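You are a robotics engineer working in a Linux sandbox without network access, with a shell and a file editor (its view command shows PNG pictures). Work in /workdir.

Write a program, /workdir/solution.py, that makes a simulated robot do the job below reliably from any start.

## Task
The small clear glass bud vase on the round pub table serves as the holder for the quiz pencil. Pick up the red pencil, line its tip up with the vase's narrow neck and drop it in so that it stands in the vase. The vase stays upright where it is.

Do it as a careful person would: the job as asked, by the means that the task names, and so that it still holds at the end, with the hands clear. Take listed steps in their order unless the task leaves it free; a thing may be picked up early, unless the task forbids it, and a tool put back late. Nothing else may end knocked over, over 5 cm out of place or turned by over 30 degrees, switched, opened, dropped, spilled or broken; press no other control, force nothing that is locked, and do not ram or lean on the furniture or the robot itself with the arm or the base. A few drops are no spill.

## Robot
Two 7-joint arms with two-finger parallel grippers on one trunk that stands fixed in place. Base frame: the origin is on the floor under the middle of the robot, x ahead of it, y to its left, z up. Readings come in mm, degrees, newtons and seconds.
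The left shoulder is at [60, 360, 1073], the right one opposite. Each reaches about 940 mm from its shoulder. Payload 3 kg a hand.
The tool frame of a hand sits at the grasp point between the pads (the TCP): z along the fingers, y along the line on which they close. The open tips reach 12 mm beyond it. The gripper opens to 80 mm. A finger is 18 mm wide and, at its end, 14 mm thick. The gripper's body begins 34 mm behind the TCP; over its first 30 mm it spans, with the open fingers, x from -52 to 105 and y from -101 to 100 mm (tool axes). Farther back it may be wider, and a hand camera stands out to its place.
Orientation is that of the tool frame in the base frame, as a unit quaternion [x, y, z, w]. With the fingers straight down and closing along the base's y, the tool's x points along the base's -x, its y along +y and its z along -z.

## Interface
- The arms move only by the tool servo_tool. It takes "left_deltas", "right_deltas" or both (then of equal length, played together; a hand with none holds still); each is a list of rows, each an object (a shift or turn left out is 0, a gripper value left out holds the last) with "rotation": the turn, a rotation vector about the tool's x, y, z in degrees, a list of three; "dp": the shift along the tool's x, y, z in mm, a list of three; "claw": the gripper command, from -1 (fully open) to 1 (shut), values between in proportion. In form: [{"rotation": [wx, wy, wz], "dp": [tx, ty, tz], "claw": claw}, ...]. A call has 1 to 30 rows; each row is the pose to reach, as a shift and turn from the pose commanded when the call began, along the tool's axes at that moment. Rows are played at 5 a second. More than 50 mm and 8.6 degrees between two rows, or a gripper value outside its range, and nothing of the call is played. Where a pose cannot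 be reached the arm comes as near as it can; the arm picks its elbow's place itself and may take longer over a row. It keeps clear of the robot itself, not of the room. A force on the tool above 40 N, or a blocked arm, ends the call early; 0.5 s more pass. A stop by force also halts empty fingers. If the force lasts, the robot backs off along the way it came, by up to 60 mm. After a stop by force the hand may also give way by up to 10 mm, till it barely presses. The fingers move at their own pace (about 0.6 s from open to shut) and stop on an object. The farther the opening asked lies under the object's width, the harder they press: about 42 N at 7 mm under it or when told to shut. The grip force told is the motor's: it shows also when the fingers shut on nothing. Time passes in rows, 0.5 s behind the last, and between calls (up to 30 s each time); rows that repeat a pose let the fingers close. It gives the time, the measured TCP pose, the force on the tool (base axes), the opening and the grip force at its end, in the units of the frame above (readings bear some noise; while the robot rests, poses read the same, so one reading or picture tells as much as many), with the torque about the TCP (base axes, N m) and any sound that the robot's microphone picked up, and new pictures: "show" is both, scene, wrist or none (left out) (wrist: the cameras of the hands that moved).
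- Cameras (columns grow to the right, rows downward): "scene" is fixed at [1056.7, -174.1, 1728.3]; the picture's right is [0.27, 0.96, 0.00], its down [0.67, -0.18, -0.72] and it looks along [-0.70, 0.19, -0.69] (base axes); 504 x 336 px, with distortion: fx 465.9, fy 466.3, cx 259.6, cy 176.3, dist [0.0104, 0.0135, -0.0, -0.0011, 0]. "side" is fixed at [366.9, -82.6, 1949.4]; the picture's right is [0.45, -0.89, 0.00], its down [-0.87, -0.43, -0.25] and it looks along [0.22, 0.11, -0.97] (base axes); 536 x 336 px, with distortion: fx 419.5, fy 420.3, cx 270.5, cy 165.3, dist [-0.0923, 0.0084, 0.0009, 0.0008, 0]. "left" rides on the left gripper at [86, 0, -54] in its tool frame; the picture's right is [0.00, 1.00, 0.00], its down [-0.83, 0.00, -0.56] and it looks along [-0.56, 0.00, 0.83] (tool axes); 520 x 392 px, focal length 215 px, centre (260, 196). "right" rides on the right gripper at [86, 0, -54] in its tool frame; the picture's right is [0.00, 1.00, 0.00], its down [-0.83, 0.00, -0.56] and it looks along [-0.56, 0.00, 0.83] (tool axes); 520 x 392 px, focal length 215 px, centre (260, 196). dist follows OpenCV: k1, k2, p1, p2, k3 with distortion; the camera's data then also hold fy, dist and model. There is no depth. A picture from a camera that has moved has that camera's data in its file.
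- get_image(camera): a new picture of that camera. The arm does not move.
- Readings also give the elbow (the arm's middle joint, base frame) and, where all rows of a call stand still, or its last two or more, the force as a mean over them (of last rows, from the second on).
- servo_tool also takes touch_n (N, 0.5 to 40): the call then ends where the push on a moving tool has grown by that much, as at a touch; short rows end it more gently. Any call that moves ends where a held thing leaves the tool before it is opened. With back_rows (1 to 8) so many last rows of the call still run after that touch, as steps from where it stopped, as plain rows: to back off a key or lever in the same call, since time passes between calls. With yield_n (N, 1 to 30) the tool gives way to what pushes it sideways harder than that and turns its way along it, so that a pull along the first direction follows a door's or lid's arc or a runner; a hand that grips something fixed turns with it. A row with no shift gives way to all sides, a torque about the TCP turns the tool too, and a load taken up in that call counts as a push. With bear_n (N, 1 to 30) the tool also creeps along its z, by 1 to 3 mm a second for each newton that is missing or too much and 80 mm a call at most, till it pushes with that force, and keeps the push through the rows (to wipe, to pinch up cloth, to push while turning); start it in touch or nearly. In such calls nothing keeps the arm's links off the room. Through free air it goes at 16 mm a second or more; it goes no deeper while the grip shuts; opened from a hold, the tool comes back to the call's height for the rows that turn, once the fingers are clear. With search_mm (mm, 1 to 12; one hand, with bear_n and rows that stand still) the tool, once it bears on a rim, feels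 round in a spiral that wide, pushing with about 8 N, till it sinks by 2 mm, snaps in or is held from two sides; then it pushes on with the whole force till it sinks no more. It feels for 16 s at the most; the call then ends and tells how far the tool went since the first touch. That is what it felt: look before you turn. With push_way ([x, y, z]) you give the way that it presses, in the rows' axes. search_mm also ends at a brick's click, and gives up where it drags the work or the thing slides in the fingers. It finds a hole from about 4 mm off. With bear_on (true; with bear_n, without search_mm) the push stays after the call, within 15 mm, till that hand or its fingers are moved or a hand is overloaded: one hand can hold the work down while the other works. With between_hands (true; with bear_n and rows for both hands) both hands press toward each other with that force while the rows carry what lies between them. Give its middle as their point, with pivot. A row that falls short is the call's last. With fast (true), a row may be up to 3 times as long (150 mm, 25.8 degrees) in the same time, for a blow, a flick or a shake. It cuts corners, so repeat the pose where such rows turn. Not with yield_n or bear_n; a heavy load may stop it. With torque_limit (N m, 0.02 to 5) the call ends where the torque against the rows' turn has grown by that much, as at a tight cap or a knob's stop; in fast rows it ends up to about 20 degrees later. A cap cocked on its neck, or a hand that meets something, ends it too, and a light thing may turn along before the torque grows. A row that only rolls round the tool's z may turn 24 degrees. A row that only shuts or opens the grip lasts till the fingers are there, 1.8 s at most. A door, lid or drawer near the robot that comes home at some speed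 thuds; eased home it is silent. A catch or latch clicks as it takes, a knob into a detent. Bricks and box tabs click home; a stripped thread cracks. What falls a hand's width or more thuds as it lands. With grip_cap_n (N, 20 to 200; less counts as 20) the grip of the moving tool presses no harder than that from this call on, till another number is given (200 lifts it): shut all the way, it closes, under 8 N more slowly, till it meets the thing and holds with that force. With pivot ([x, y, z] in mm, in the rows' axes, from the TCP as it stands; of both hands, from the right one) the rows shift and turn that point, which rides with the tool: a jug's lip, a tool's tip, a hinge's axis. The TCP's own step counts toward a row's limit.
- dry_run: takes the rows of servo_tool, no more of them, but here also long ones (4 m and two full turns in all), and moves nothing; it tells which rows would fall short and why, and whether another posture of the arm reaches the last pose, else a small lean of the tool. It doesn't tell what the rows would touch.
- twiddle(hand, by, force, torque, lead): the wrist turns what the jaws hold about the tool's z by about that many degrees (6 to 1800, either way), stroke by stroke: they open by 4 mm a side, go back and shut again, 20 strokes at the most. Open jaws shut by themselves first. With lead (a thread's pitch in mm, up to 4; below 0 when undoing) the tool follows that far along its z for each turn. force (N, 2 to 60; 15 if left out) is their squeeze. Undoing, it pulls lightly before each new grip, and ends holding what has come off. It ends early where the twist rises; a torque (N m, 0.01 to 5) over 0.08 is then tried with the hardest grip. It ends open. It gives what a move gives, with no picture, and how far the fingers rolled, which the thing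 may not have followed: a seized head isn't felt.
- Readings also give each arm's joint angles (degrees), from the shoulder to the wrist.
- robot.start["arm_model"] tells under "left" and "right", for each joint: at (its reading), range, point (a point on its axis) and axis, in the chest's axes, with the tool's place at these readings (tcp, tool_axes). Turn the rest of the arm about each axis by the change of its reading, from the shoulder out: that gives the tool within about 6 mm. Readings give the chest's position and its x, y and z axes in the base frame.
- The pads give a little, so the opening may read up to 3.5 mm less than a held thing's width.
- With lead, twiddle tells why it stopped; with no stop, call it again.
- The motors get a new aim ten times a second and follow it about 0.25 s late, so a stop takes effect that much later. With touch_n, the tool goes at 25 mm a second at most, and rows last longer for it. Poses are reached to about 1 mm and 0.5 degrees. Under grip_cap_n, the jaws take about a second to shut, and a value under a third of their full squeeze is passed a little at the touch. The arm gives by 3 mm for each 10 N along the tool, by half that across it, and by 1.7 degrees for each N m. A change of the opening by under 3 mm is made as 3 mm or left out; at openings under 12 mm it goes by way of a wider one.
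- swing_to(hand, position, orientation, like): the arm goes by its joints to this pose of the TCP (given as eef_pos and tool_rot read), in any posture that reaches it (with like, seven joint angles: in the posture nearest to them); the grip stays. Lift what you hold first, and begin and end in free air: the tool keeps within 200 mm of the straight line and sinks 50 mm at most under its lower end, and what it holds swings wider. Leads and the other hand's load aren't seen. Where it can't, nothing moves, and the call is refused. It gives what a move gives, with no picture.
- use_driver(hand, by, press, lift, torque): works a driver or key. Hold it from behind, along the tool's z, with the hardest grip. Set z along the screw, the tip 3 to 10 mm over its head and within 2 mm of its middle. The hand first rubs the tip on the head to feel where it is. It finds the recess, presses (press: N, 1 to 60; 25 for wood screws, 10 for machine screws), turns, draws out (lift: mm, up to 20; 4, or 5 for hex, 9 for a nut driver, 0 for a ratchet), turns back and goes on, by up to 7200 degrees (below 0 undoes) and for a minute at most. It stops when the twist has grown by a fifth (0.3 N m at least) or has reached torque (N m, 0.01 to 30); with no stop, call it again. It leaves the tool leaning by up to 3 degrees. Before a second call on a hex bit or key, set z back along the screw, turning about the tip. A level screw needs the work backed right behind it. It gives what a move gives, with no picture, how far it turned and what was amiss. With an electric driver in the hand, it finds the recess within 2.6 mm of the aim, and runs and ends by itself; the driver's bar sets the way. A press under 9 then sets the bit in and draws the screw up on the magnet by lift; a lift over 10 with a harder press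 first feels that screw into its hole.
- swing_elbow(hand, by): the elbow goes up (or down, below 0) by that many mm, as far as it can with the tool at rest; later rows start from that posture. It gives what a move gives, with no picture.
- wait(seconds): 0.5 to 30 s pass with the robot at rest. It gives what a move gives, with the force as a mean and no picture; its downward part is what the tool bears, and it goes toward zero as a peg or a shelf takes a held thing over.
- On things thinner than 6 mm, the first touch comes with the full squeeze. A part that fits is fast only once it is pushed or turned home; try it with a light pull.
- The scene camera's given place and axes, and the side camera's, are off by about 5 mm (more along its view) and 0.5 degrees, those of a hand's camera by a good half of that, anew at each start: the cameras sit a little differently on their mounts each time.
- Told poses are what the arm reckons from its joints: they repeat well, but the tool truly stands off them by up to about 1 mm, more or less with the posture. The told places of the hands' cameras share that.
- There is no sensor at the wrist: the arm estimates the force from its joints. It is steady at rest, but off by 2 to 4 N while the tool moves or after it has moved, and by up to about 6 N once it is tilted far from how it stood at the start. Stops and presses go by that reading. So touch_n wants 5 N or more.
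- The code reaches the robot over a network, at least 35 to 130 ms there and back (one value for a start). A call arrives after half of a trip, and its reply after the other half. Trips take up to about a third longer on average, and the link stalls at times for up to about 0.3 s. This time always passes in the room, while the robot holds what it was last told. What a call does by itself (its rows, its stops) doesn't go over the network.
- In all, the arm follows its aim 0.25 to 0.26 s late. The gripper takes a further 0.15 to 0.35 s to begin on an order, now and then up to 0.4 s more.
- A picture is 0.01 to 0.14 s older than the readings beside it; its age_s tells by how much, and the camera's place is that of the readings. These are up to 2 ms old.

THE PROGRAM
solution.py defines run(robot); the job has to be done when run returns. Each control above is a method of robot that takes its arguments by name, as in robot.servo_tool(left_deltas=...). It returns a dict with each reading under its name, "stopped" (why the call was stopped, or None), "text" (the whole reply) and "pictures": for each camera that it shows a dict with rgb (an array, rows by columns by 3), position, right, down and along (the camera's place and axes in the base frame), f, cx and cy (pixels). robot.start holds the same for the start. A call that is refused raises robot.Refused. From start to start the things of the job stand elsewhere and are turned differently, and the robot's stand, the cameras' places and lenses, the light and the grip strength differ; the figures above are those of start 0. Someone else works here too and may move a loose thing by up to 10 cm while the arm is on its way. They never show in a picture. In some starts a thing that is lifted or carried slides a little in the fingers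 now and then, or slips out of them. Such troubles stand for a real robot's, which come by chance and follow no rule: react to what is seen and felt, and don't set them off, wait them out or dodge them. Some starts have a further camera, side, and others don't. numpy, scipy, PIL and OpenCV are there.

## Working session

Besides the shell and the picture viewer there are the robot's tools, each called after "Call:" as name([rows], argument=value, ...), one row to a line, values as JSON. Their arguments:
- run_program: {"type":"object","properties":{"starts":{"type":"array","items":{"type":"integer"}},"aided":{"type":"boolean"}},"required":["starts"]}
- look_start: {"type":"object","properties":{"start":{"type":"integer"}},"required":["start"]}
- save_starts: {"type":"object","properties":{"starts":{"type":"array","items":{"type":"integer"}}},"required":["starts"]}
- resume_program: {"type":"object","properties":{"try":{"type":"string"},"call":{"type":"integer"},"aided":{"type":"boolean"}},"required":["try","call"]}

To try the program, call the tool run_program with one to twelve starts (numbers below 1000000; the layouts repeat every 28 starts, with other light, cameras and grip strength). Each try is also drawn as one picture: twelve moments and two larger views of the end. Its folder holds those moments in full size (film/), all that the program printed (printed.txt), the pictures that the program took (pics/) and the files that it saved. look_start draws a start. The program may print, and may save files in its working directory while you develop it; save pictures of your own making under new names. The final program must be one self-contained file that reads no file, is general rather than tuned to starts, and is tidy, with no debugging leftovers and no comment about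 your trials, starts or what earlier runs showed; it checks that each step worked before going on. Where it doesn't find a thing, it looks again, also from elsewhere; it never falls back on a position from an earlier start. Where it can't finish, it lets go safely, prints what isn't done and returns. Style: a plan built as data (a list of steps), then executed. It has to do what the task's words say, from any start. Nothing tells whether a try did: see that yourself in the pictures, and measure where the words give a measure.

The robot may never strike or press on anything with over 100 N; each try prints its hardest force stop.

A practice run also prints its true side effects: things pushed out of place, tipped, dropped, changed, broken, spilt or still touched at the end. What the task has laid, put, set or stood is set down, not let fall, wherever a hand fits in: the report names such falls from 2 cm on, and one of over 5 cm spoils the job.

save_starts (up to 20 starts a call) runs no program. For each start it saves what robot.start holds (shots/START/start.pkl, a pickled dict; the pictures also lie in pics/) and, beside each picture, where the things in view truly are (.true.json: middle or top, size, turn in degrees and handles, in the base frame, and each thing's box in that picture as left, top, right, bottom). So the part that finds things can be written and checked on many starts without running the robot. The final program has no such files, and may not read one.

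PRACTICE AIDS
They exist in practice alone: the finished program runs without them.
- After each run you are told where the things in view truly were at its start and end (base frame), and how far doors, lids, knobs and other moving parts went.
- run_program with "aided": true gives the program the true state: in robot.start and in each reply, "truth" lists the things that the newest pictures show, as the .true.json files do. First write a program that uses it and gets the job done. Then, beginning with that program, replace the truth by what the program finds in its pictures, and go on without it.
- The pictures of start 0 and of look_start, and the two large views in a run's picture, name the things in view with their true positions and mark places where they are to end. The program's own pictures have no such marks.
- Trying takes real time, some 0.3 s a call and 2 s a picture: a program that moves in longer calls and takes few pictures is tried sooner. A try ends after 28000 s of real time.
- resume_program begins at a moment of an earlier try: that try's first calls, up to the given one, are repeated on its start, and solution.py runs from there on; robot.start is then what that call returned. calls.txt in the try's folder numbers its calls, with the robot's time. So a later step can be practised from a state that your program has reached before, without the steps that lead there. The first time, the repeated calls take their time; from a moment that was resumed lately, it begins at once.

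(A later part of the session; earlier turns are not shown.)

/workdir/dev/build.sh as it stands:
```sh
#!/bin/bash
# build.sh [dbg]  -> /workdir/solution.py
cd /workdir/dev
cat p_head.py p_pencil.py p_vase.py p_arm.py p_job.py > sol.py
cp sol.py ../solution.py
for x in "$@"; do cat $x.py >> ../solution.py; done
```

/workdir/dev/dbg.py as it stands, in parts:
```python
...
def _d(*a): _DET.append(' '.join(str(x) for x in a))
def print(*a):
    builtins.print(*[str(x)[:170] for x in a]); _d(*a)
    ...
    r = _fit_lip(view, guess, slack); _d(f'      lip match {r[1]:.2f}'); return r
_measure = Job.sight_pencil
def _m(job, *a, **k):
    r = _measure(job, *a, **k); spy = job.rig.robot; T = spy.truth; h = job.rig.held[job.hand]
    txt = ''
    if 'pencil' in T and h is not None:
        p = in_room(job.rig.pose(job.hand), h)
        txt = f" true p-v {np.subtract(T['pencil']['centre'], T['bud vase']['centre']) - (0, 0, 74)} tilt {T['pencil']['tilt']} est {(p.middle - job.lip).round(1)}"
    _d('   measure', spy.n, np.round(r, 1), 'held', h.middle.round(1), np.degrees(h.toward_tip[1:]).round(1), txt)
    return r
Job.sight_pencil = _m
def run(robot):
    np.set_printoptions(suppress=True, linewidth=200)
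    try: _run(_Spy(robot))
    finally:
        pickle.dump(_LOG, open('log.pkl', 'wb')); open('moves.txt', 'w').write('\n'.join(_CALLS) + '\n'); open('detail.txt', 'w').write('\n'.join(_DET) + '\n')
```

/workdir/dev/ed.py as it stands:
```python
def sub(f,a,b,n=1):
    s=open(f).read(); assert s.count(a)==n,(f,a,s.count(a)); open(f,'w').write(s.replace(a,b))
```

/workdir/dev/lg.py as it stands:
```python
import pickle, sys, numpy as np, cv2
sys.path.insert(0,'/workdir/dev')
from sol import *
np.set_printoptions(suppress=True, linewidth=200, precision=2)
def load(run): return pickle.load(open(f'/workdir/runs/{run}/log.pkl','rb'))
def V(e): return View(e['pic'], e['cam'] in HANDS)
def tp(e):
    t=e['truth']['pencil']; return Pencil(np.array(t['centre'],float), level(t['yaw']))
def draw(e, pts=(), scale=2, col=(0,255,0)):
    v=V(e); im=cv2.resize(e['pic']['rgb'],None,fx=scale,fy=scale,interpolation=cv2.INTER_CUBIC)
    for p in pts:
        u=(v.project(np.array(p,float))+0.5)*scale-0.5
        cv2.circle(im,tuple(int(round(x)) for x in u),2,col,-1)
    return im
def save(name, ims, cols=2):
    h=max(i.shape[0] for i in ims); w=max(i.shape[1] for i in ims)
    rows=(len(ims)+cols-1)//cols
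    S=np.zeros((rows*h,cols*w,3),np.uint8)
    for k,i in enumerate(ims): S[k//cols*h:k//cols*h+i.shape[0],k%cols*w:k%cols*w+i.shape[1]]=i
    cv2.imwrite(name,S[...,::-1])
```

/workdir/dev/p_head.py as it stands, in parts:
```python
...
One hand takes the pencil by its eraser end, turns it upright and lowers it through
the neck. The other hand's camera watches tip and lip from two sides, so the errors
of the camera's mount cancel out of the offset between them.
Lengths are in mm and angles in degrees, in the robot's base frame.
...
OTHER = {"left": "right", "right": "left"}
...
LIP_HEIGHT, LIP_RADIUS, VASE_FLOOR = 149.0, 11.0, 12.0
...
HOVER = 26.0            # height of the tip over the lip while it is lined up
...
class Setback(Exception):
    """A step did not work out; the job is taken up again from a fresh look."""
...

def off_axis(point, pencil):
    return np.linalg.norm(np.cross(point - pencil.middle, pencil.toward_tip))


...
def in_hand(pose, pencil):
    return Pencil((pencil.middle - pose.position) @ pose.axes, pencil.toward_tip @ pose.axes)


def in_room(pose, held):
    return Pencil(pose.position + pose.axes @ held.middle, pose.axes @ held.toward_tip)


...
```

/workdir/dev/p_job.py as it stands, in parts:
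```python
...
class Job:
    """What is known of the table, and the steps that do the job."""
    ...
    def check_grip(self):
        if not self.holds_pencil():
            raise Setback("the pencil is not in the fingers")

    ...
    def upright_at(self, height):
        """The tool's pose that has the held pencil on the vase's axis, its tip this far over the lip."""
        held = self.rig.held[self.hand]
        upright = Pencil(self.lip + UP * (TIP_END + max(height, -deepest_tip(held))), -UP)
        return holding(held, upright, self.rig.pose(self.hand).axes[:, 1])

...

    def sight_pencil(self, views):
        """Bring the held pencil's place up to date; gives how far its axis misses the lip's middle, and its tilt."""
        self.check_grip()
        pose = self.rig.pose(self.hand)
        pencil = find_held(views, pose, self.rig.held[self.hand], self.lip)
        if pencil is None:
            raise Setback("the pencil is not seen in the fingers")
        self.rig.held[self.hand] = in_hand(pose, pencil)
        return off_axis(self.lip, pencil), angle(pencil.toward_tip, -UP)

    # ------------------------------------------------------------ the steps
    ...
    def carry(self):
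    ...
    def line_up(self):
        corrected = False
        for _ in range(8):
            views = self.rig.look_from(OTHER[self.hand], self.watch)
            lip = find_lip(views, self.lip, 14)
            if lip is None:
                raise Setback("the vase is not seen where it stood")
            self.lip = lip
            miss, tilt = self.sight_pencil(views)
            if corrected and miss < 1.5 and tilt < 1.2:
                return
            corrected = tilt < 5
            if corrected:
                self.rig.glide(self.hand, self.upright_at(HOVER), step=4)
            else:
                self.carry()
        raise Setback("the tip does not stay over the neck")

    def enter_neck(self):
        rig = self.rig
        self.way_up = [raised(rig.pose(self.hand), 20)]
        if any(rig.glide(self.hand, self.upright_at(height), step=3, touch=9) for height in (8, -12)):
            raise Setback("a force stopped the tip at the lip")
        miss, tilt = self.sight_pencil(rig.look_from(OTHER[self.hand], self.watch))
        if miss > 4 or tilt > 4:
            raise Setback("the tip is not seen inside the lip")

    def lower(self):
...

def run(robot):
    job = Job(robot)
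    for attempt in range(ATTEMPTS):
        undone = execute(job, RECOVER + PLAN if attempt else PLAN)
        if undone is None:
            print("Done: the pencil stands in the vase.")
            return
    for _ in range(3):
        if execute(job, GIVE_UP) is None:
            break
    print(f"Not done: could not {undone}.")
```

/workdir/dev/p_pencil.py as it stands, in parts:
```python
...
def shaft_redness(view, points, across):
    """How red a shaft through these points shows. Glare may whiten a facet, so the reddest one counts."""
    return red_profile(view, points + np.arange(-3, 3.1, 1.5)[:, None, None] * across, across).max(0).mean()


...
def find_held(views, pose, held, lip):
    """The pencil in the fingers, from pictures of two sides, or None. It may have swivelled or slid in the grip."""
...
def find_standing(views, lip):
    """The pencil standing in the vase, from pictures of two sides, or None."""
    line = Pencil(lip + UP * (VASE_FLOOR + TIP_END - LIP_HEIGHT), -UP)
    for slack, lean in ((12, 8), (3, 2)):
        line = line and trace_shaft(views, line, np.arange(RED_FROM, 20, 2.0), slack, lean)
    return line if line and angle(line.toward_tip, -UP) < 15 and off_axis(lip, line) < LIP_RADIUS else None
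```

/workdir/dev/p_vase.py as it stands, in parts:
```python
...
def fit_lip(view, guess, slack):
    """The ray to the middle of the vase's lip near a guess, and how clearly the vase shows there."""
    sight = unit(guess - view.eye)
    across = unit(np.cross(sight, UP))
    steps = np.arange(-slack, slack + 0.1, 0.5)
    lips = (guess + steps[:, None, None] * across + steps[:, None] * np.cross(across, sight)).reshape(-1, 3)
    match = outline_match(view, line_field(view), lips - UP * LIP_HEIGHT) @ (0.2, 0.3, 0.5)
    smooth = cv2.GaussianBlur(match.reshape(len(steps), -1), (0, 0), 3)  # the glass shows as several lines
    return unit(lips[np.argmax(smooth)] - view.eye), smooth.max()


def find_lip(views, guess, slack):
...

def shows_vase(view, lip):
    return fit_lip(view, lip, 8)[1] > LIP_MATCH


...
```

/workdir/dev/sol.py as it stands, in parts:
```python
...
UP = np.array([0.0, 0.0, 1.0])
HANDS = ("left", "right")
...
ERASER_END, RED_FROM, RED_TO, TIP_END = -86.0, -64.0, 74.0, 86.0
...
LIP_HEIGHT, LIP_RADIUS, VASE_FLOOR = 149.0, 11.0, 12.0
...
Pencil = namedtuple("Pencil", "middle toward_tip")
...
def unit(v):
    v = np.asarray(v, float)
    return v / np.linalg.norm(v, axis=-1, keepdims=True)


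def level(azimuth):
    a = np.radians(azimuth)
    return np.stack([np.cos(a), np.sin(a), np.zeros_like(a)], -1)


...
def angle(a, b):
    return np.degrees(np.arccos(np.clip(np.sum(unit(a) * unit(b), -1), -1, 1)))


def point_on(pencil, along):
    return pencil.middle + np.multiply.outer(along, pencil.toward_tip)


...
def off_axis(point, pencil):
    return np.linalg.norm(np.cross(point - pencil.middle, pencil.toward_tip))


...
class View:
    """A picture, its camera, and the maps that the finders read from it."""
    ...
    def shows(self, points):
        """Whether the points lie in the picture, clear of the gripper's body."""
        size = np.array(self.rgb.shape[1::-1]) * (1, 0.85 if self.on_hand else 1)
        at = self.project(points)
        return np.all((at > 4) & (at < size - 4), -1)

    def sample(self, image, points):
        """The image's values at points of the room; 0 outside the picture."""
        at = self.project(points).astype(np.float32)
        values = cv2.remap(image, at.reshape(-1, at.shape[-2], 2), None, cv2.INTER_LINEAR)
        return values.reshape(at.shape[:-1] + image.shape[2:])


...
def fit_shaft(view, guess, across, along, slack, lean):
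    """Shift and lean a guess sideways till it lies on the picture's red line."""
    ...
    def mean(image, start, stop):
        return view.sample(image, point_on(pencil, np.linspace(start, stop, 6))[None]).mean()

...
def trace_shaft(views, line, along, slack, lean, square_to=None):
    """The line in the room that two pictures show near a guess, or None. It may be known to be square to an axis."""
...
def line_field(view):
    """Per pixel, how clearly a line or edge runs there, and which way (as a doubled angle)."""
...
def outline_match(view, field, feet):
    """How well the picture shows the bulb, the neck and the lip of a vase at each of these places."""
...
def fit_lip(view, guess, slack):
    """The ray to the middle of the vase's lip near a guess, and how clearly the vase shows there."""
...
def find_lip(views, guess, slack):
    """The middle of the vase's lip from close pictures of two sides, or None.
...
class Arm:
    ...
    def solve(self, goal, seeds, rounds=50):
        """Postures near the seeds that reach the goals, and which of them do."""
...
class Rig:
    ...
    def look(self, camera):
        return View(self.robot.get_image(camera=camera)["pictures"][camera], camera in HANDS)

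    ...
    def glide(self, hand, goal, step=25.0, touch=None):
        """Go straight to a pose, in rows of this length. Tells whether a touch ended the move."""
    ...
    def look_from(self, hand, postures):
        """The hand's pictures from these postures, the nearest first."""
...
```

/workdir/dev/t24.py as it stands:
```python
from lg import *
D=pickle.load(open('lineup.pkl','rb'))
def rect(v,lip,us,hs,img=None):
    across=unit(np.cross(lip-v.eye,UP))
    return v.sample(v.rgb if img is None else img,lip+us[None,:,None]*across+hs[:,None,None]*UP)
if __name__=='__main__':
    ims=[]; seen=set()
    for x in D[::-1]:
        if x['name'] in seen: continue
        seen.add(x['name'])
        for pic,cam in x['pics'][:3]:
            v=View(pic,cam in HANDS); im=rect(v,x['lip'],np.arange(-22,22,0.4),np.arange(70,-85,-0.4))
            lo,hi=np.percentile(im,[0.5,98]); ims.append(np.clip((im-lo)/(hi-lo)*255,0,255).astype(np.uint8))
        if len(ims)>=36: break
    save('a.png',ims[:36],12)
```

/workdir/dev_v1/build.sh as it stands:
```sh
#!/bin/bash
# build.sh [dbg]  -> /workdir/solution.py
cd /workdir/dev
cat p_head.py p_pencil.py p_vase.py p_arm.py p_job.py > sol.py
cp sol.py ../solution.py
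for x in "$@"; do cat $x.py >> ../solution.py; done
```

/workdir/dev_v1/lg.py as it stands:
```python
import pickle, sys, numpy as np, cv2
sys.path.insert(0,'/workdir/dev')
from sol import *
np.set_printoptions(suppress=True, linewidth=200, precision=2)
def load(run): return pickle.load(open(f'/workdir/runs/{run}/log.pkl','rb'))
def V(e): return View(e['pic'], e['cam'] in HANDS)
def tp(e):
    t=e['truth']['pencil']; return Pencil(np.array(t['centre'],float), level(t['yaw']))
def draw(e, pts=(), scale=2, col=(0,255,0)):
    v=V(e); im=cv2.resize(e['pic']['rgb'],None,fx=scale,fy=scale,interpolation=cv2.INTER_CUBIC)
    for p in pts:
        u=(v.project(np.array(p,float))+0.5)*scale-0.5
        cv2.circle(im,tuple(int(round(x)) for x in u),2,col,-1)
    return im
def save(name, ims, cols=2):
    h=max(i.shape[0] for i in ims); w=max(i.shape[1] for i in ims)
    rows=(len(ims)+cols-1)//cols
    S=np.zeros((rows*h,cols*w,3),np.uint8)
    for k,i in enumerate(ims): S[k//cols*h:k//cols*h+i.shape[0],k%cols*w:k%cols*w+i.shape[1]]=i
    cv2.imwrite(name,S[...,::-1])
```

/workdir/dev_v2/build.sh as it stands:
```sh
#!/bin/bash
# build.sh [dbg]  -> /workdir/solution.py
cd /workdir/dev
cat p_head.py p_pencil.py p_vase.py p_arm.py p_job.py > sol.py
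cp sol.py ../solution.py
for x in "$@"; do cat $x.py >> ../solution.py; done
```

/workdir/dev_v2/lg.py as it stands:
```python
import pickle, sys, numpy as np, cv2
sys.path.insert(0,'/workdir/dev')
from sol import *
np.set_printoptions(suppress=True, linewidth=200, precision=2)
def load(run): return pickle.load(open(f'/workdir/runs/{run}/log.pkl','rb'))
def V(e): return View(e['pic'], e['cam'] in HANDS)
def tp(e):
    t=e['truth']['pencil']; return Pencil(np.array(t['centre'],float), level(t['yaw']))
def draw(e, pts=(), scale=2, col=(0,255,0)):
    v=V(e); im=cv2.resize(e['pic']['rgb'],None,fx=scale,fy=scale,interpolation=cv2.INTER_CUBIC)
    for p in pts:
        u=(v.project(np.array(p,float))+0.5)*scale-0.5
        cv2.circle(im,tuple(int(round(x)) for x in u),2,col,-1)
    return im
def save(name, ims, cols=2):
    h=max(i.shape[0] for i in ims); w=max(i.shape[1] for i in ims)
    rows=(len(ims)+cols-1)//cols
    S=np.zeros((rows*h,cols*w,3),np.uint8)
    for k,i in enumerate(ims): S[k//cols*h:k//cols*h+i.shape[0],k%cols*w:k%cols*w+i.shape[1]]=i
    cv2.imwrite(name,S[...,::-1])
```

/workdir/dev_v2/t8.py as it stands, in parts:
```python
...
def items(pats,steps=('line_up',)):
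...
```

View /workdir/dev/a.png

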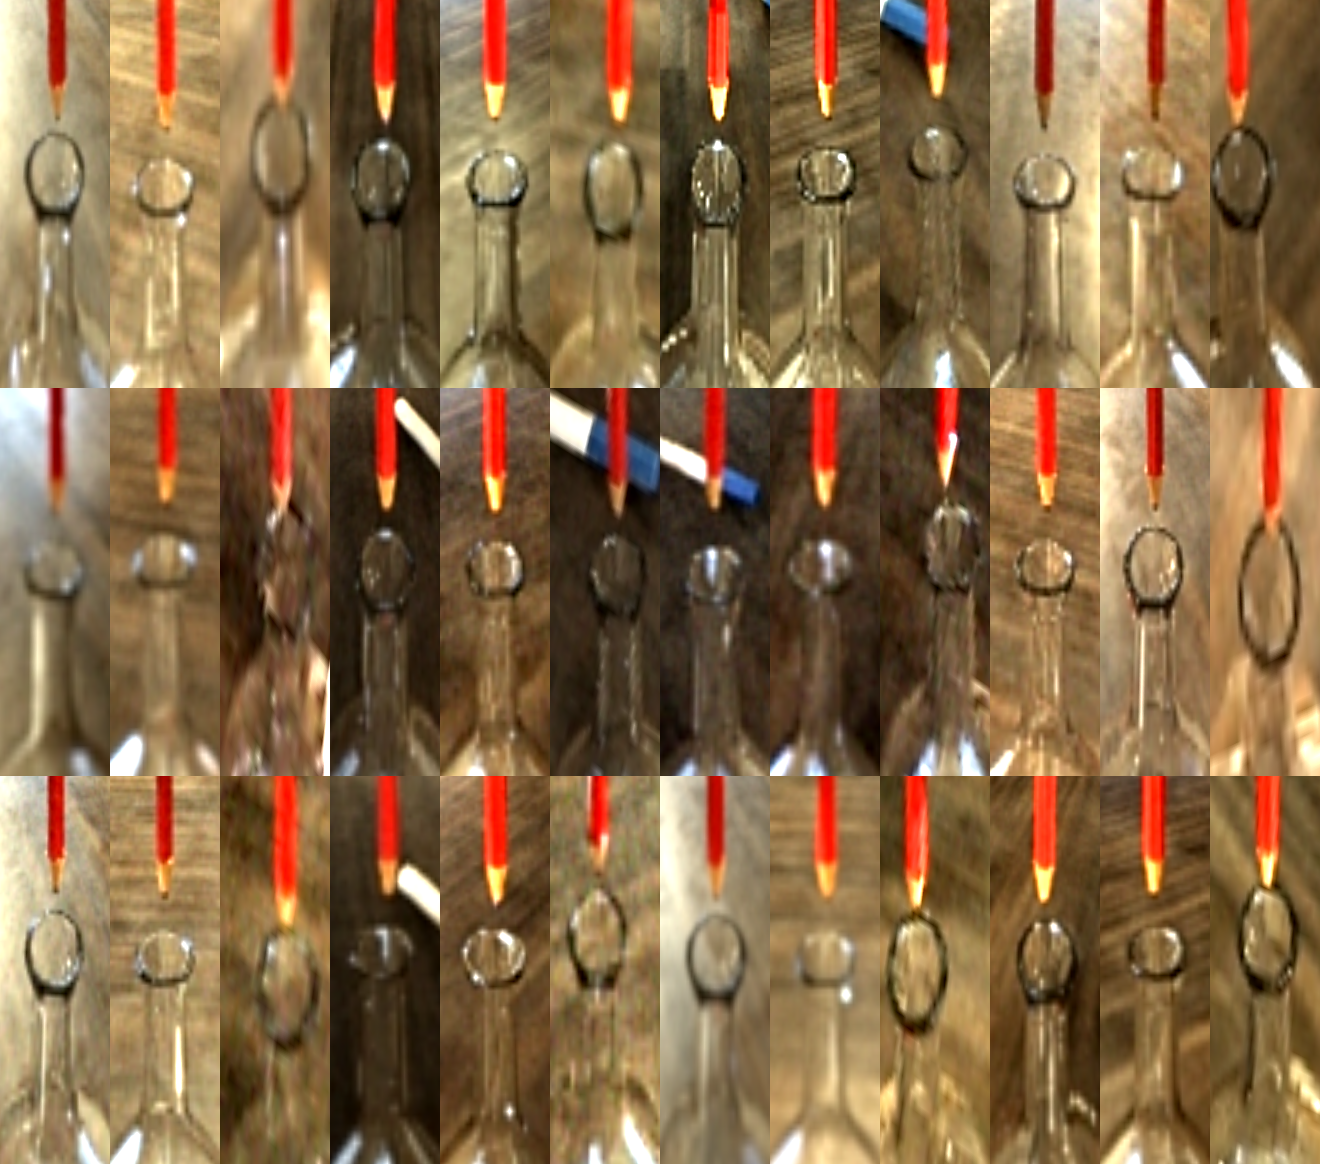

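```bash
cd /workdir/dev && cat > t25.py <<'EOF'
from lg import *
from t24 import D,rect
from multiprocessing import Pool
def peak(s,xs):
    i=int(np.clip(np.argmax(s),1,len(s)-2)); a,b,c=s[i-1:i+2]; return xs[i]+(xs[1]-xs[0])*np.clip(0.5*(a-c)/(a-2*b+c-1e-12),-1,1)
def peak2(m,steps,sig):
    m=cv2.GaussianBlur(m.astype(np.float32),(0,0),sig) if sig else m
    j=np.unravel_index(np.argmax(m),m.shape)[1]; return peak(m[:,j],steps)
def lips(v,lip):
    ray,mm=fit_lip(v,lip,14); l=v.eye+ray*np.linalg.norm(lip-v.eye)
    across=unit(np.cross(ray,UP)); steps=np.arange(-6,6.1,0.25); n=len(steps)
    P=(l+steps[:,None,None]*across+steps[:,None]*np.cross(across,ray)).reshape(-1,3)
    parts=outline_match(v,line_field(v),P-UP*LIP_HEIGHT).reshape(n,n,3)
    o={'cur':0.}
    for nm,w in (('all',(0.2,0.3,0.5)),('lip',(0,0,1)),('lipneck',(0,0.4,0.6))):
        for sig in (3,6,9): o[f'{nm}{sig}']=peak2(parts@w,steps,sig)
    grey=np.log(v.rgb.mean(2)+12); out=level(np.arange(0,360,7.5))
    def ring(img,r): return v.sample(img,P[:,None]+out*r)
    g=cv2.GaussianBlur(grey,(0,0),0.6)
    for r in (10.5,11,11.5,12):
        for w in (2.5,):
            c=ring(g,r); d=np.minimum(ring(g,r+w),ring(g,r-w))-c
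            o[f'dark{r}']=peak2(np.clip(d,-0.0,0.15).mean(1).reshape(n,n),steps,2)
            d=ring(g,r+w)-c
            o[f'outer{r}']=peak2(np.clip(np.abs(d),0,0.2).mean(1).reshape(n,n),steps,2)
            o[f'outdk{r}']=peak2(np.clip(d,0,0.2).mean(1).reshape(n,n),steps,2)
    # silhouette: roughness inside against outside
    us=np.arange(-24,24.01,0.25); e=np.tan(np.arcsin(-ray[2]))
    for nm,hs in (('symlip',np.arange(-12*e,12*e,0.5)),('symall',np.arange(-75,12*e,0.5))):
        R=rect(v,l,us,hs,g); gx=np.gradient(R,axis=1)*4
        for nm2,F in (('s',np.tanh(gx/0.05)),('a',np.tanh(np.abs(gx)/0.05))):
            F=F-F.mean(1,keepdims=True); c=len(us)//2; K=58
            sc=np.array([ (F[:,c+k+16:c+k+K]*F[:,c+k-16:c+k-K:-1]).sum() for k in range(-12,13)])*(-1 if nm2=='s' else 1)
            o[nm+nm2]=peak(sc,np.arange(-12,13)*0.25)
    return l,across,mm,o
def pens(v,p,top,lip):
    across=unit(np.cross(p.toward_tip,p.middle-v.eye))
    along=np.arange(top+20,RED_TO-2,2.0); along=along[v.shows(point_on(p,along))]
    if len(along)<12: return None
    f=fit_shaft(v,p,across,along,12,2); f=fit_shaft(v,f,across,along,3,1.5)
    o={'cur':f.middle}
    red0=v.red
    r,g,b=cv2.GaussianBlur(v.rgb,(0,0),0.5).transpose(2,0,1)
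    for nm,img in (('lin',(r-g-0.7*np.maximum(g-b,0))/100),('sat',np.minimum(red0,0.4)),('sat2',np.minimum(red0,0.25)),('sum',(r-g)/(r+g+20))):
        v.red=img.astype(np.float32); o[nm]=fit_shaft(v,f,across,along,3,1.5).middle
    v.red=red0
    return o
def one(x):
    res=[]
    for pic,cam in x['pics']:
        v=View(pic,cam in HANDS); l,across,mm,ol=lips(v,x['lip']); op=pens(v,Pencil(*x['p']),x['top'],x['lip'])
        if op is None: continue
        res.append((x['name'],cam,mm,np.linalg.norm(l-v.eye),ol,{k:(q-l-x['true'])@across for k,q in op.items()},across))
    return res
if __name__=='__main__':
    R=Pool(8).map(one,D); pickle.dump(R,open('t25.pkl','wb')); R=sum(R,[])
    for sel in (lambda r:r[1] in HANDS,lambda r:r[1]=='scene' and r[2]>0.115):
        S=[r for r in R if sel(r)]; print(len(S),list(S[0][5]))
        for kl in S[0][4]:
            print('%-10s'%kl,' '.join('%.2f/%.2f'%(np.sqrt(np.mean(e**2)),np.percentile(np.abs(e),97)) for e in [np.array([r[5][kp]-r[4][kl] for r in S]) for kp in S[0][5]]))
EOF
nproc; time python t25.py
```

```text
2
282 ['cur', 'lin', 'sat', 'sat2', 'sum']
cur        0.89/1.95 0.84/1.79 0.87/1.98 0.83/1.74 0.95/2.07
all3       0.98/2.14 0.95/2.04 0.97/2.01 0.92/1.93 1.04/2.20
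all6       0.89/1.86 0.84/1.75 0.87/1.91 0.83/1.64 0.95/2.01
all9       0.84/1.79 0.79/1.73 0.83/1.82 0.79/1.67 0.91/1.85
lip3       1.29/3.10 1.27/3.11 1.28/3.13 1.26/2.98 1.33/3.19
lip6       1.12/2.58 1.09/2.59 1.12/2.61 1.11/2.47 1.17/2.57
lip9       1.05/2.16 1.03/2.25 1.06/2.20 1.05/2.27 1.11/2.26
lipneck3   1.03/2.13 0.99/2.15 1.02/1.98 0.97/2.03 1.08/2.22
lipneck6   0.90/1.73 0.85/1.69 0.89/1.78 0.87/1.67 0.96/1.87
lipneck9   0.86/1.74 0.81/1.58 0.85/1.79 0.81/1.69 0.93/1.87
dark10.5   1.88/5.47 1.87/5.38 1.85/5.47 1.80/5.41 1.92/5.55
outer10.5  1.33/2.93 1.29/2.89 1.31/2.88 1.30/2.89 1.40/3.07
outdk10.5  1.68/5.76 1.64/5.80 1.67/5.75 1.69/5.90 1.71/5.66
dark11     1.93/5.66 1.90/5.65 1.89/5.66 1.84/5.49 1.96/5.77
outer11    1.09/2.49 1.05/2.48 1.09/2.56 1.08/2.56 1.16/2.59
outdk11    1.74/5.50 1.72/5.41 1.72/5.50 1.71/5.56 1.78/5.46
dark11.5   1.85/5.63 1.82/5.46 1.83/5.63 1.78/5.31 1.90/5.74
outer11.5  1.03/2.43 0.99/2.22 1.04/2.30 1.03/2.28 1.10/2.47
outdk11.5  2.01/5.59 1.99/5.59 1.99/5.62 1.96/5.63 2.05/5.61
dark12     1.76/5.02 1.72/5.00 1.75/5.00 1.70/4.99 1.81/5.09
outer12    1.21/2.88 1.17/2.82 1.21/2.87 1.22/3.00 1.27/2.97
outdk12    2.24/6.47 2.21/6.21 2.21/6.38 2.18/6.29 2.28/6.56
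symlips    1.42/3.59 1.40/3.64 1.42/3.57 1.40/3.46 1.47/3.57
symlipa    1.11/2.47 1.09/2.51 1.10/2.56 1.09/2.64 1.17/2.64
symalls    1.13/2.65 1.08/2.52 1.13/2.69 1.11/2.60 1.20/2.71
symalla    0.90/1.94 0.87/1.89 0.90/1.91 0.87/1.89 0.98/2.04
28 ['cur', 'lin', 'sat', 'sat2', 'sum']
cur        0.89/1.55 0.91/1.57 0.89/1.52 1.12/2.32 0.87/1.64
all3       0.96/1.77 0.97/1.87 0.95/1.76 1.24/2.43 0.95/1.76
all6       0.82/1.54 0.84/1.60 0.81/1.53 1.08/2.27 0.79/1.53
all9       0.77/1.38 0.80/1.41 0.77/1.39 1.03/2.20 0.75/1.42
lip3       1.12/1.97 1.13/2.02 1.12/1.94 1.37/2.66 1.11/2.06
lip6       0.94/1.73 0.96/1.79 0.94/1.76 1.18/2.56 0.92/1.73
lip9       0.85/1.77 0.87/1.82 0.85/1.79 1.09/2.57 0.83/1.75
lipneck3   0.96/1.75 0.98/1.85 0.96/1.74 1.23/2.44 0.95/1.74
lipneck6   0.84/1.48 0.86/1.50 0.84/1.46 1.09/2.30 0.82/1.52
lipneck9   0.78/1.38 0.80/1.43 0.78/1.41 1.02/2.23 0.76/1.37
dark10.5   1.10/2.12 1.14/2.22 1.11/2.18 1.25/2.42 1.10/2.14
outer10.5  1.37/2.75 1.38/2.76 1.36/2.75 1.51/3.37 1.36/2.72
outdk10.5  1.09/2.06 1.12/2.14 1.09/2.06 1.26/2.68 1.06/1.99
dark11     1.03/1.96 1.07/2.09 1.04/2.04 1.23/2.64 1.03/1.99
outer11    1.15/2.52 1.17/2.51 1.14/2.52 1.22/2.37 1.11/2.39
outdk11    0.93/1.52 0.96/1.62 0.93/1.51 1.12/2.28 0.92/1.65
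dark11.5   1.08/2.09 1.11/2.24 1.08/2.19 1.27/2.83 1.08/2.11
outer11.5  1.12/1.90 1.13/1.82 1.12/1.90 1.27/2.28 1.09/1.91
outdk11.5  1.00/1.81 1.03/1.87 1.00/1.84 1.18/2.63 0.98/1.81
dark12     1.31/2.31 1.35/2.46 1.32/2.41 1.50/2.90 1.33/2.34
outer12    1.19/2.21 1.19/2.19 1.19/2.21 1.35/2.50 1.16/2.16
outdk12    1.02/1.75 1.05/1.88 1.02/1.78 1.17/2.57 1.00/1.77
symlips    1.53/2.78 1.53/2.75 1.53/2.78 1.68/2.99 1.50/2.66
symlipa    0.92/1.75 0.96/1.90 0.92/1.79 1.16/2.58 0.91/1.75
symalls    1.24/2.26 1.27/2.36 1.24/2.35 1.43/2.96 1.23/2.26
symalla    0.94/1.74 0.95/1.83 0.92/1.74 1.10/2.18 0.91/1.68
real	0m55.176s
user	1m29.878s
sys	0m18.071s
```

```bash
cd /workdir/dev && cat > t26.py <<'EOF'
from lg import *
R=pickle.load(open('t25.pkl','rb'))
from collections import defaultdict
for kl,kp in (('cur','cur'),('all9','cur'),('all9','lin'),('lipneck9','lin')):
  for only in (0,1):
    E=defaultdict(list); E3=defaultdict(list)
    for res in R:
        if len(res)<2 or only and not res[0][0].startswith('018'): continue
        A=np.array([r[6][:2] for r in res]); d=np.array([r[5][kp]-r[4][kl] for r in res])
        e2=np.linalg.solve(A[:2],d[:2]); E[res[0][0]].append(e2)
        ok=len(res)>2 and res[2][2]>0.11 and abs(A[2]@e2-d[2])<5
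        E3[res[0][0]].append(np.linalg.lstsq(A,d,rcond=None)[0] if ok else e2)
    def st(x): n=np.linalg.norm(x,axis=1); return '%.2f/%.2f/%.2f'%(np.sqrt(np.mean(n**2)),np.percentile(n,90),n.max())
    print(kl,kp,'018' if only else 'all',*['%s last %s avg %s |'%(nm,st([v[-1] for v in X.values()]),st([np.mean(v,0) for v in X.values()])) for nm,X in (('two',E),('three',E3))[:1+only]])
EOF
python t26.py
```

```text
cur cur all two last 1.32/1.74/3.46 avg 1.23/1.92/2.61 |
cur cur 018 two last 1.88/2.75/3.46 avg 1.80/2.48/2.61 | three last 1.32/1.66/2.39 avg 1.41/2.06/2.32 |
all9 cur all two last 1.29/1.80/2.81 avg 1.15/1.60/2.50 |
all9 cur 018 two last 1.84/2.79/2.81 avg 1.66/2.35/2.50 | three last 1.33/1.86/2.34 avg 1.23/1.60/1.89 |
all9 lin all two last 1.19/1.68/3.29 avg 1.06/1.62/2.55 |
all9 lin 018 two last 1.85/2.88/3.29 avg 1.61/2.13/2.55 | three last 1.31/1.84/2.47 avg 1.24/1.67/1.99 |
lipneck9 lin all two last 1.21/1.64/3.78 avg 1.06/1.63/2.66 |
lipneck9 lin 018 two last 1.98/2.97/3.78 avg 1.63/2.24/2.66 | three last 1.34/1.86/2.58 avg 1.09/1.54/1.68 |
```

```bash
cd /workdir/dev && python - <<'EOF'
from lg import *
for run in ('018_start249','016_start109'):
    L=[e for e in load(run) if e['step']=='check_result']
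    if not L: print(run,'none'); continue
    vs=[V(e) for e in L[:2]]; lip=L[0]['lip']; print(run,L[0]['cam'],L[0]['hand'],lip,L[0]['truth']['bud vase']['centre'],[np.degrees(np.arctan2(*(lip-v.eye)[1::-1])).round() for v in vs])
    line = Pencil(lip + UP * (VASE_FLOOR + TIP_END - LIP_HEIGHT), -UP)
    for slack, lean in ((12, 8), (3, 2)):
        line = line and trace_shaft(vs, line, np.arange(RED_FROM, 20, 2.0), slack, lean)
        print(line and (line.middle, angle(line.toward_tip,-UP), off_axis(lip,line)))
    print(find_lip(vs,lip,14))
EOF
```

```text
018_start249 right left [ 812.17  -93.45 1219.7 ] [816.0, -88.0, 1141.0] [np.float64(-30.0), np.float64(51.0)]
(array([ 820.06,  -83.98, 1168.75]), np.float64(0.8184452644905014), np.float64(12.173677547837386))
(array([ 819.96,  -83.71, 1168.75]), np.float64(0.8843820901863404), np.float64(12.158906341079511))
[ 819.49  -85.37 1216.32]
016_start109 right left [ 815.48  -95.17 1216.74] [816.0, -88.0, 1141.0] [np.float64(40.0), np.float64(-40.0)]
(array([ 810.93,  -84.59, 1165.66]), np.float64(1.1812391571640757), np.float64(11.910478527363626))
(array([ 810.66,  -84.63, 1165.65]), np.float64(1.2129770809758298), np.float64(12.224056095288354))
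[ 812.18  -86.   1214.73]
```

```bash
cd /workdir && cp -r dev dev_v3 2>/dev/null; rm -f dev_v3/*.pkl; cd dev && python - <<'EOF'
from ed import sub
sub('p_pencil.py',"off_axis(lip, line) < LIP_RADIUS else None","off_axis(lip, line) < LIP_RADIUS + 7 else None")
sub('p_vase.py','''    smooth = cv2.GaussianBlur(match.reshape(len(steps), -1), (0, 0), 3)  # the glass shows as several lines
    return unit(lips[np.argmax(smooth)] - view.eye), smooth.max()
''','''    smooth = cv2.GaussianBlur(match.reshape(len(steps), -1), (0, 0), 3)  # the glass shows as several lines
    middle = cv2.GaussianBlur(smooth, (0, 0), 3.5) * (smooth > 0.7 * smooth.max())
    return unit(lips[np.argmax(middle)] - view.eye), smooth.max()
''')
sub('p_vase.py','''def shows_vase(view, lip):''','''def cross_check(overview, views, lip, pencil):
    """The lip's place, corrected by how a third camera shows it beside the held pencil, if it shows both."""
    acrosses = [unit(np.cross(lip - view.eye, UP)) for view in (*views, overview)]
    along, line = np.arange(RED_FROM + 25, RED_TO - 2, 2.0), pencil
    for slack, lean in ((14, 2), (3, 1.5)):
        line = fit_shaft(overview, line, acrosses[-1], along, slack, lean)
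    expected = lip + point_on(line, RED_TO) - point_on(pencil, RED_TO)
    ray, match = fit_lip(overview, expected, 10)
    offset = (overview.eye + ray * np.linalg.norm(expected - overview.eye) - expected) @ acrosses[-1]
    if shaft_redness(overview, point_on(line, along), acrosses[-1]) < 0.25 or match < 0.11 or abs(offset) > 5:
        return lip
    return lip + np.linalg.lstsq(acrosses, [0, 0, offset], rcond=None)[0]


def shows_vase(view, lip):''')
sub('p_head.py','''def off_axis(point, pencil):''','''def between(pencil, other, share):
    return Pencil(*(a + share * (b - a) for a, b in zip(pencil, other)))


def off_axis(point, pencil):''')
sub('p_job.py','''    def sight_pencil(self, views):
        """Bring the held pencil's place up to date; gives how far its axis misses the lip's middle, and its tilt."""
        self.check_grip()
        pose = self.rig.pose(self.hand)
        pencil = find_held(views, pose, self.rig.held[self.hand], self.lip)
        if pencil is None:
            raise Setback("the pencil is not seen in the fingers")
        self.rig.held[self.hand] = in_hand(pose, pencil)
        return off_axis(self.lip, pencil), angle(pencil.toward_tip, -UP)
''','''    def sight_pencil(self, views, lip):
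        self.check_grip()
        pencil = find_held(views, self.rig.pose(self.hand), self.rig.held[self.hand], lip)
        if pencil is None:
            raise Setback("the pencil is not seen in the fingers")
        return pencil

    def believe(self, pencil, share):
        """Move the held pencil's place in the hand this share of the way to where it was seen."""
        rig = self.rig
        rig.held[self.hand] = between(rig.held[self.hand], in_hand(rig.pose(self.hand), pencil), share)
''')
sub('p_job.py','''        corrected = False
        for _ in range(8):
            views = self.rig.look_from(OTHER[self.hand], self.watch)
            lip = find_lip(views, self.lip, 14)
            if lip is None:
                raise Setback("the vase is not seen where it stood")
            self.lip = lip
            miss, tilt = self.sight_pencil(views)
            if corrected and miss < 1.5 and tilt < 1.2:
                return
            corrected = tilt < 5
            if corrected:
                self.rig.glide(self.hand, self.upright_at(HOVER), step=4)
            else:
                self.carry()
        raise Setback("the tip does not stay over the neck")
''','''        """Look and correct, by the mean of the looks that agree, till a further look changes little."""
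        rig, agreeing = self.rig, 0
        for _ in range(8):
            views = rig.look_from(OTHER[self.hand], self.watch)
            lip = find_lip(views, self.lip, 14)
            if lip is None:
                raise Setback("the vase is not seen where it stood")
            pencil = self.sight_pencil(views, lip)
            lip = cross_check(rig.look("scene"), views, lip, pencil)
            tip, tilt = point_on(pencil, TIP_END) - lip, angle(pencil.toward_tip, -UP)
            miss = np.linalg.norm(tip[:2])
            agreeing = agreeing + 1 if miss < 4 and abs(tip[2] - HOVER) < 6 and tilt < 1.5 else 1
            self.lip = self.lip + (lip - self.lip) / agreeing
            self.believe(pencil, 1 / agreeing)
            if tilt > 5:
                self.carry()
                continue
            rig.glide(self.hand, self.upright_at(HOVER), step=4)
            if agreeing > 1 and miss / agreeing < 0.7:
                return
        raise Setback("the tip does not stay over the neck")
''')
sub('p_job.py','''        miss, tilt = self.sight_pencil(rig.look_from(OTHER[self.hand], self.watch))
        if miss > 4 or tilt > 4:
            raise Setback("the tip is not seen inside the lip")
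''','''        pencil = self.sight_pencil(rig.look_from(OTHER[self.hand], self.watch), self.lip)
        miss, tilt = off_axis(self.lip, pencil), angle(pencil.toward_tip, -UP)
        if miss > 5 or tilt > 4:
            raise Setback("the tip is not seen inside the lip")
        if miss > 2.5 or tilt > 1.5:
            self.believe(pencil, 1)
''')
sub('p_head.py','''the neck. The other hand's camera watches tip and lip from two sides, so the errors
of the camera's mount cancel out of the offset between them.''','''the neck. The other hand's camera watches tip and lip from two sides, and the scene
camera from a third; the errors of the mounts cancel out of the offset between them.''')
s=open('dbg.py').read()
a=s.index('_measure = Job.sight_pencil'); b=s.index('def run(robot):')
s=s[:a]+'''_measure = Job.sight_pencil
def _m(job, views, lip):
    p = _measure(job, views, lip); spy = job.rig.robot; T = spy.truth; h = in_hand(job.rig.pose(job.hand), p)
    txt = ''
    if 'pencil' in T and 'bud vase' in T:
        b = in_room(job.rig.pose(job.hand), job.rig.held[job.hand])
        txt = f" true p-v {np.subtract(T['pencil']['centre'], T['bud vase']['centre']) - (0, 0, 74)} tilt {T['pencil']['tilt']} est {(b.middle - job.lip).round(1)} seen {(p.middle - lip).round(1)}"
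    _d('   measure', spy.n, np.round((off_axis(lip, p), angle(p.toward_tip, -UP)), 1), 'held', h.middle.round(1), np.degrees(h.toward_tip[1:]).round(1), txt)
    return p
Job.sight_pencil = _m
_cc = cross_check
def cross_check(o, v, lip, p):
    r = _cc(o, v, lip, p); _d('      cross', (r - lip).round(1)); return r
'''+s[b:]
open('dbg.py','w').write(s)
EOF
./build.sh && cat > t27.py <<'EOF'
from lg import *
from t24 import D
E2=[];E3=[]
for x in D:
    if len(x['pics'])<3: continue
    vs=[View(p,c in HANDS) for p,c in x['pics']]; lip=find_lip(vs[:2],x['lip'],14); p=Pencil(*x['p'])
    l3=cross_check(vs[2],vs[:2],lip,p)
    E2.append((p.middle-lip-x['true'])[:2]); E3.append((p.middle-l3-x['true'])[:2]); print(x['name'],E2[-1].round(1),E3[-1].round(1))
print([np.sqrt(np.mean(np.square(e))*2) for e in (E2,E3)])
EOF
python t27.py
```

```text
018_start225 [-1.3 -0.4] [-1.3 -0.4]
018_start225 [-2.3  0.8] [-1.6  0.3]
018_start225 [-1.9  0.5] [-1.6  0.3]
018_start225 [-3.   0.6] [-1.5 -0.2]
018_start228 [ 0.  -0.9] [ 0.1 -1.1]
018_start228 [ 0.4 -0.2] [ 0.5 -0.4]
018_start230 [2.2 0.7] [2.  1.1]
018_start230 [0.8 0.5] [0.7 0.9]
018_start231 [ 0.9 -0.6] [ 0.9 -0.6]
018_start231 [ 0.8 -1.1] [ 0.9 -1.3]
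018_start233 [-0.8 -0.7] [-0.3 -0. ]
018_start233 [-0.2 -0.8] [-0.1 -0.8]
018_start233 [-0.5 -1.5] [ 0.1 -0.5]
018_start234 [ 1.9 -0. ] [ 2.  -0.1]
018_start234 [1.4 1.6] [1.5 1.1]
018_start234 [1.2 1.7] [1.6 0.4]
018_start234 [1.1 4.1] [1.8 1.5]
018_start239 [-0.5 -0.5] [-0.5 -0.5]
018_start239 [-0.7 -0. ] [ 0.1 -0.6]
018_start239 [-0.1 -0.7] [-0.1 -0.7]
018_start239 [-0.7 -0.2] [-0.2 -0.6]
018_start240 [-0.3  1.6] [-0.3  1.6]
018_start240 [-1.  -0.2] [-1.  -0.2]
018_start243 [-0.7  3. ] [-0.8  1.7]
018_start243 [-0.2  1.5] [-0.2  1.1]
018_start245 [-0.6  0.7] [-0.6  0.7]
018_start245 [-0.9  1.2] [-0.1  0.8]
018_start246 [ 2.5 -0.9] [1.8 0. ]
018_start246 [ 1.8 -0.6] [1.1 0.2]
018_start249 [-1.2 -0.8] [-0.6  0.2]
018_start249 [-0.3  1. ] [-0.3  1. ]
[np.float64(1.804556532838651), np.float64(1.3417045747032676)]
```

```bash
cd /workdir/dev && ./build.sh dbg && python -c "import ast;ast.parse(open('../solution.py').read())"
```

```text
(no output)
```

Call:
run_program(starts=[234,243,246,103,268,271,274,277,258,262,256,253], aided=true)

```text
start 234: the program ran to its end; ended at 284 s after 172 calls; force stops 0; side effects: none; picture: runs/019_start234/film.png
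truly, at the start (base frame, mm): pencil middle [747.0, 103.0, 1070.0], turned -92.0 degrees; bud vase top [856.0, -35.0, 1078.0], turned 102.0 degrees
truly, at the end (base frame, mm): pencil middle [855.0, -34.0, 1165.0], turned -112.0 degrees; bud vase top [856.0, -35.0, 1078.0], turned 102.0 degrees
Could not carry the pencil upright over the vase: the right hand did not reach its goal (stopped (right hand): the held thing left the tool; the commanded pose is now the
Done: the pencil stands in the vase.

start 243: the program ran to its end; ended at 144 s after 85 calls; force stops 0; side effects: none; picture: runs/019_start243/film.png
truly, at the start (base frame, mm): pencil middle [594.0, -10.0, 1070.0], turned -67.0 degrees; bud vase top [798.0, -81.0, 1078.0], turned 5.0 degrees
truly, at the end (base frame, mm): pencil middle [799.0, -82.0, 1164.0], turned 176.0 degrees
Done: the pencil stands in the vase.

start 246: the program ran to its end; ended at 207 s after 143 calls; force stops 0; side effects: none; picture: runs/019_start246/film.png
truly, at the start (base frame, mm): pencil middle [513.0, -125.0, 1070.0], turned -34.0 degrees; bud vase top [848.0, -177.0, 1078.0], turned 167.0 degrees; marker middle [792.0, -339.0, 1075.0], turned -135.0 degrees
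truly, at the end (base frame, mm): pencil middle [847.0, -176.0, 1164.0], turned -173.0 degrees; bud vase top [848.0, -177.0, 1078.0], turned 167.0 degrees
Could not pick up the pencil: the right hand did not reach its goal (stopped in row 8 (right hand): the held thing left the tool; the commanded pose is now the measured o
Could not pick up the pencil: the right hand did not reach its goal (stopped in row 5 (right hand): the held thing left the tool; the commanded pose is now the measured o
Done: the pencil stands in the vase.

start 103: the program ran to its end; ended at 142 s after 83 calls; force stops 0; side effects: none; picture: runs/019_start103/film.png
truly, at the start (base frame, mm): pencil middle [594.0, -10.0, 1070.0], turned -67.0 degrees; bud vase top [798.0, -81.0, 1078.0], turned 5.0 degrees; bud vase middle [798.0, -81.0, 1141.0], turned 5.0 degrees
truly, at the end (base frame, mm): pencil middle [798.0, -82.0, 1164.0], turned 10.0 degrees
Done: the pencil stands in the vase.

start 268: the program ran to its end; ended at 125 s after 74 calls; force stops 0; side effects: none; picture: runs/019_start268/film.png
truly, at the start (base frame, mm): pencil middle [615.0, 167.0, 1070.0], turned 98.0 degrees; bud vase top [861.0, 105.0, 1078.0], turned 20.0 degrees
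truly, at the end (base frame, mm): pencil middle [859.0, 105.0, 1164.0], turned 113.0 degrees; bud vase top [861.0, 105.0, 1078.0], turned 20.0 degrees
Done: the pencil stands in the vase.

start 271: the program ran to its end; ended at 118 s after 72 calls; force stops 0; side effects: none; picture: runs/019_start271/film.png
truly, at the start (base frame, mm): pencil middle [594.0, -10.0, 1070.0], turned -67.0 degrees; bud vase top [798.0, -81.0, 1078.0], turned 5.0 degrees; bud vase middle [798.0, -81.0, 1141.0], turned 5.0 degrees
truly, at the end (base frame, mm): pencil middle [799.0, -80.0, 1164.0], turned -174.0 degrees
Done: the pencil stands in the vase.

start 274: the program ran to its end; ended at 165 s after 104 calls; force stops 0; side effects: none; picture: runs/019_start274/film.png
truly, at the start (base frame, mm): pencil middle [513.0, -125.0, 1070.0], turned -35.0 degrees; bud vase top [848.0, -177.0, 1078.0], turned 167.0 degrees; marker middle [792.0, -340.0, 1075.0], turned -135.0 degrees; bud vase middle [848.0, -177.0, 1141.0], turned 167.0 degrees
truly, at the end (base frame, mm): pencil middle [848.0, -177.0, 1164.0], turned -34.0 degrees; bud vase top [848.0, -177.0, 1078.0], turned 167.0 degrees
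Could not pick up the pencil: the pencil is not seen where it lay
Done: the pencil stands in the vase.

start 277: the program ran to its end; ended at 127 s after 81 calls; force stops 0; side effects: none; picture: runs/019_start277/film.png
truly, at the start (base frame, mm): pencil middle [612.0, 178.0, 1070.0], turned 109.0 degrees; bud vase top [816.0, -88.0, 1078.0], turned -78.0 degrees; marker middle [721.0, -269.0, 1075.0], turned -135.0 degrees; bud vase middle [816.0, -88.0, 1141.0], turned -78.0 degrees
truly, at the end (base frame, mm): pencil middle [815.0, -87.0, 1164.0], turned -156.0 degrees; marker middle [717.0, -273.0, 1074.0], turned -135.0 degrees
Done: the pencil stands in the vase.

start 258: the program ran to its end; ended at 202 s after 133 calls; force stops 0; side effects: none; picture: runs/019_start258/film.png
truly, at the start (base frame, mm): pencil middle [823.0, 42.0, 1070.0], turned 121.0 degrees; bud vase top [858.0, -112.0, 1078.0], turned -64.0 degrees
truly, at the end (base frame, mm): pencil middle [859.0, -107.0, 1164.0], turned 32.0 degrees; bud vase top [859.0, -108.0, 1078.0], turned -65.0 degrees
Could not lay the pencil where its eraser end can be taken: the pencil is not in the fingers
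   VASE MOVED 102 lower [858.0, -112.0, 1141.0] -> [855.0, -108.0, 1145.0] 4
   VASE MOVED 103 lower [855.0, -108.0, 1145.0] -> [857.0, -111.0, 1145.0] 2
   VASE MOVED 104 lower [857.0, -111.0, 1145.0] -> [854.0, -106.0, 1143.0] 3
   VASE MOVED 108 lower [853.0, -105.0, 1142.0] -> [857.0, -111.0, 1145.0] 4
   VASE MOVED 109 lower [857.0, -111.0, 1145.0] -> [860.0, -106.0, 1141.0] 0
   VASE MOVED 114 lower [860.0, -107.0, 1142.0] -> [859.0, -108.0, 1141.0] 0
Done: the pencil stands in the vase.

start 262: the program ran to its end; ended at 229 s after 138 calls; force stops 0; side effects: none; picture: runs/019_start262/film.png
truly, at the start (base frame, mm): pencil middle [747.0, 103.0, 1070.0], turned -92.0 degrees; bud vase top [856.0, -35.0, 1078.0], turned 102.0 degrees
truly, at the end (base frame, mm): pencil middle [857.0, -35.0, 1164.0], turned -55.0 degrees; bud vase top [856.0, -35.0, 1078.0], turned 102.0 degrees
Could not lay the pencil where its eraser end can be taken: the left hand did not reach its goal (stopped in row 9 (left hand): the held thing left the tool; the commande
Done: the pencil stands in the vase.

start 256: the program ran to its end; ended at 125 s after 77 calls; force stops 0; side effects: none; picture: runs/019_start256/film.png
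truly, at the start (base frame, mm): pencil middle [644.0, -47.0, 1070.0], turned -100.0 degrees; bud vase top [816.0, -5.0, 1078.0], turned 71.0 degrees; marker middle [827.0, -304.0, 1075.0], turned -135.0 degrees; bud vase middle [816.0, -5.0, 1141.0], turned 71.0 degrees
truly, at the end (base frame, mm): pencil middle [815.0, -6.0, 1164.0], turned 1.0 degrees
Done: the pencil stands in the vase.

start 253: the program ran to its end; ended at 284 s after 184 calls; force stops 0; side effects: none; picture: runs/019_start253/film.png
truly, at the start (base frame, mm): pencil middle [584.0, -49.0, 1070.0], turned 162.0 degrees; bud vase top [782.0, 76.0, 1078.0], turned -97.0 degrees; marker middle [792.0, -198.0, 1075.0], turned -135.0 degrees; bud vase middle [782.0, 76.0, 1141.0], turned -97.0 degrees
truly, at the end (base frame, mm): pencil middle [783.0, 77.0, 1164.0], turned -162.0 degrees; bud vase top [782.0, 76.0, 1078.0], turned -96.0 degrees
Could not pick up the pencil: the pencil is not in the fingers
Could not pick up the pencil: the right hand did not reach its goal (stopped in row 9 (right hand): the held thing left the tool; the commanded pose is now the measured o
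Could not pick up the pencil: the right hand did not reach its goal (stopped in row 3 (right hand): the held thing left the tool; the commanded pose is now the measured o
Done: the pencil stands in the vase.
```

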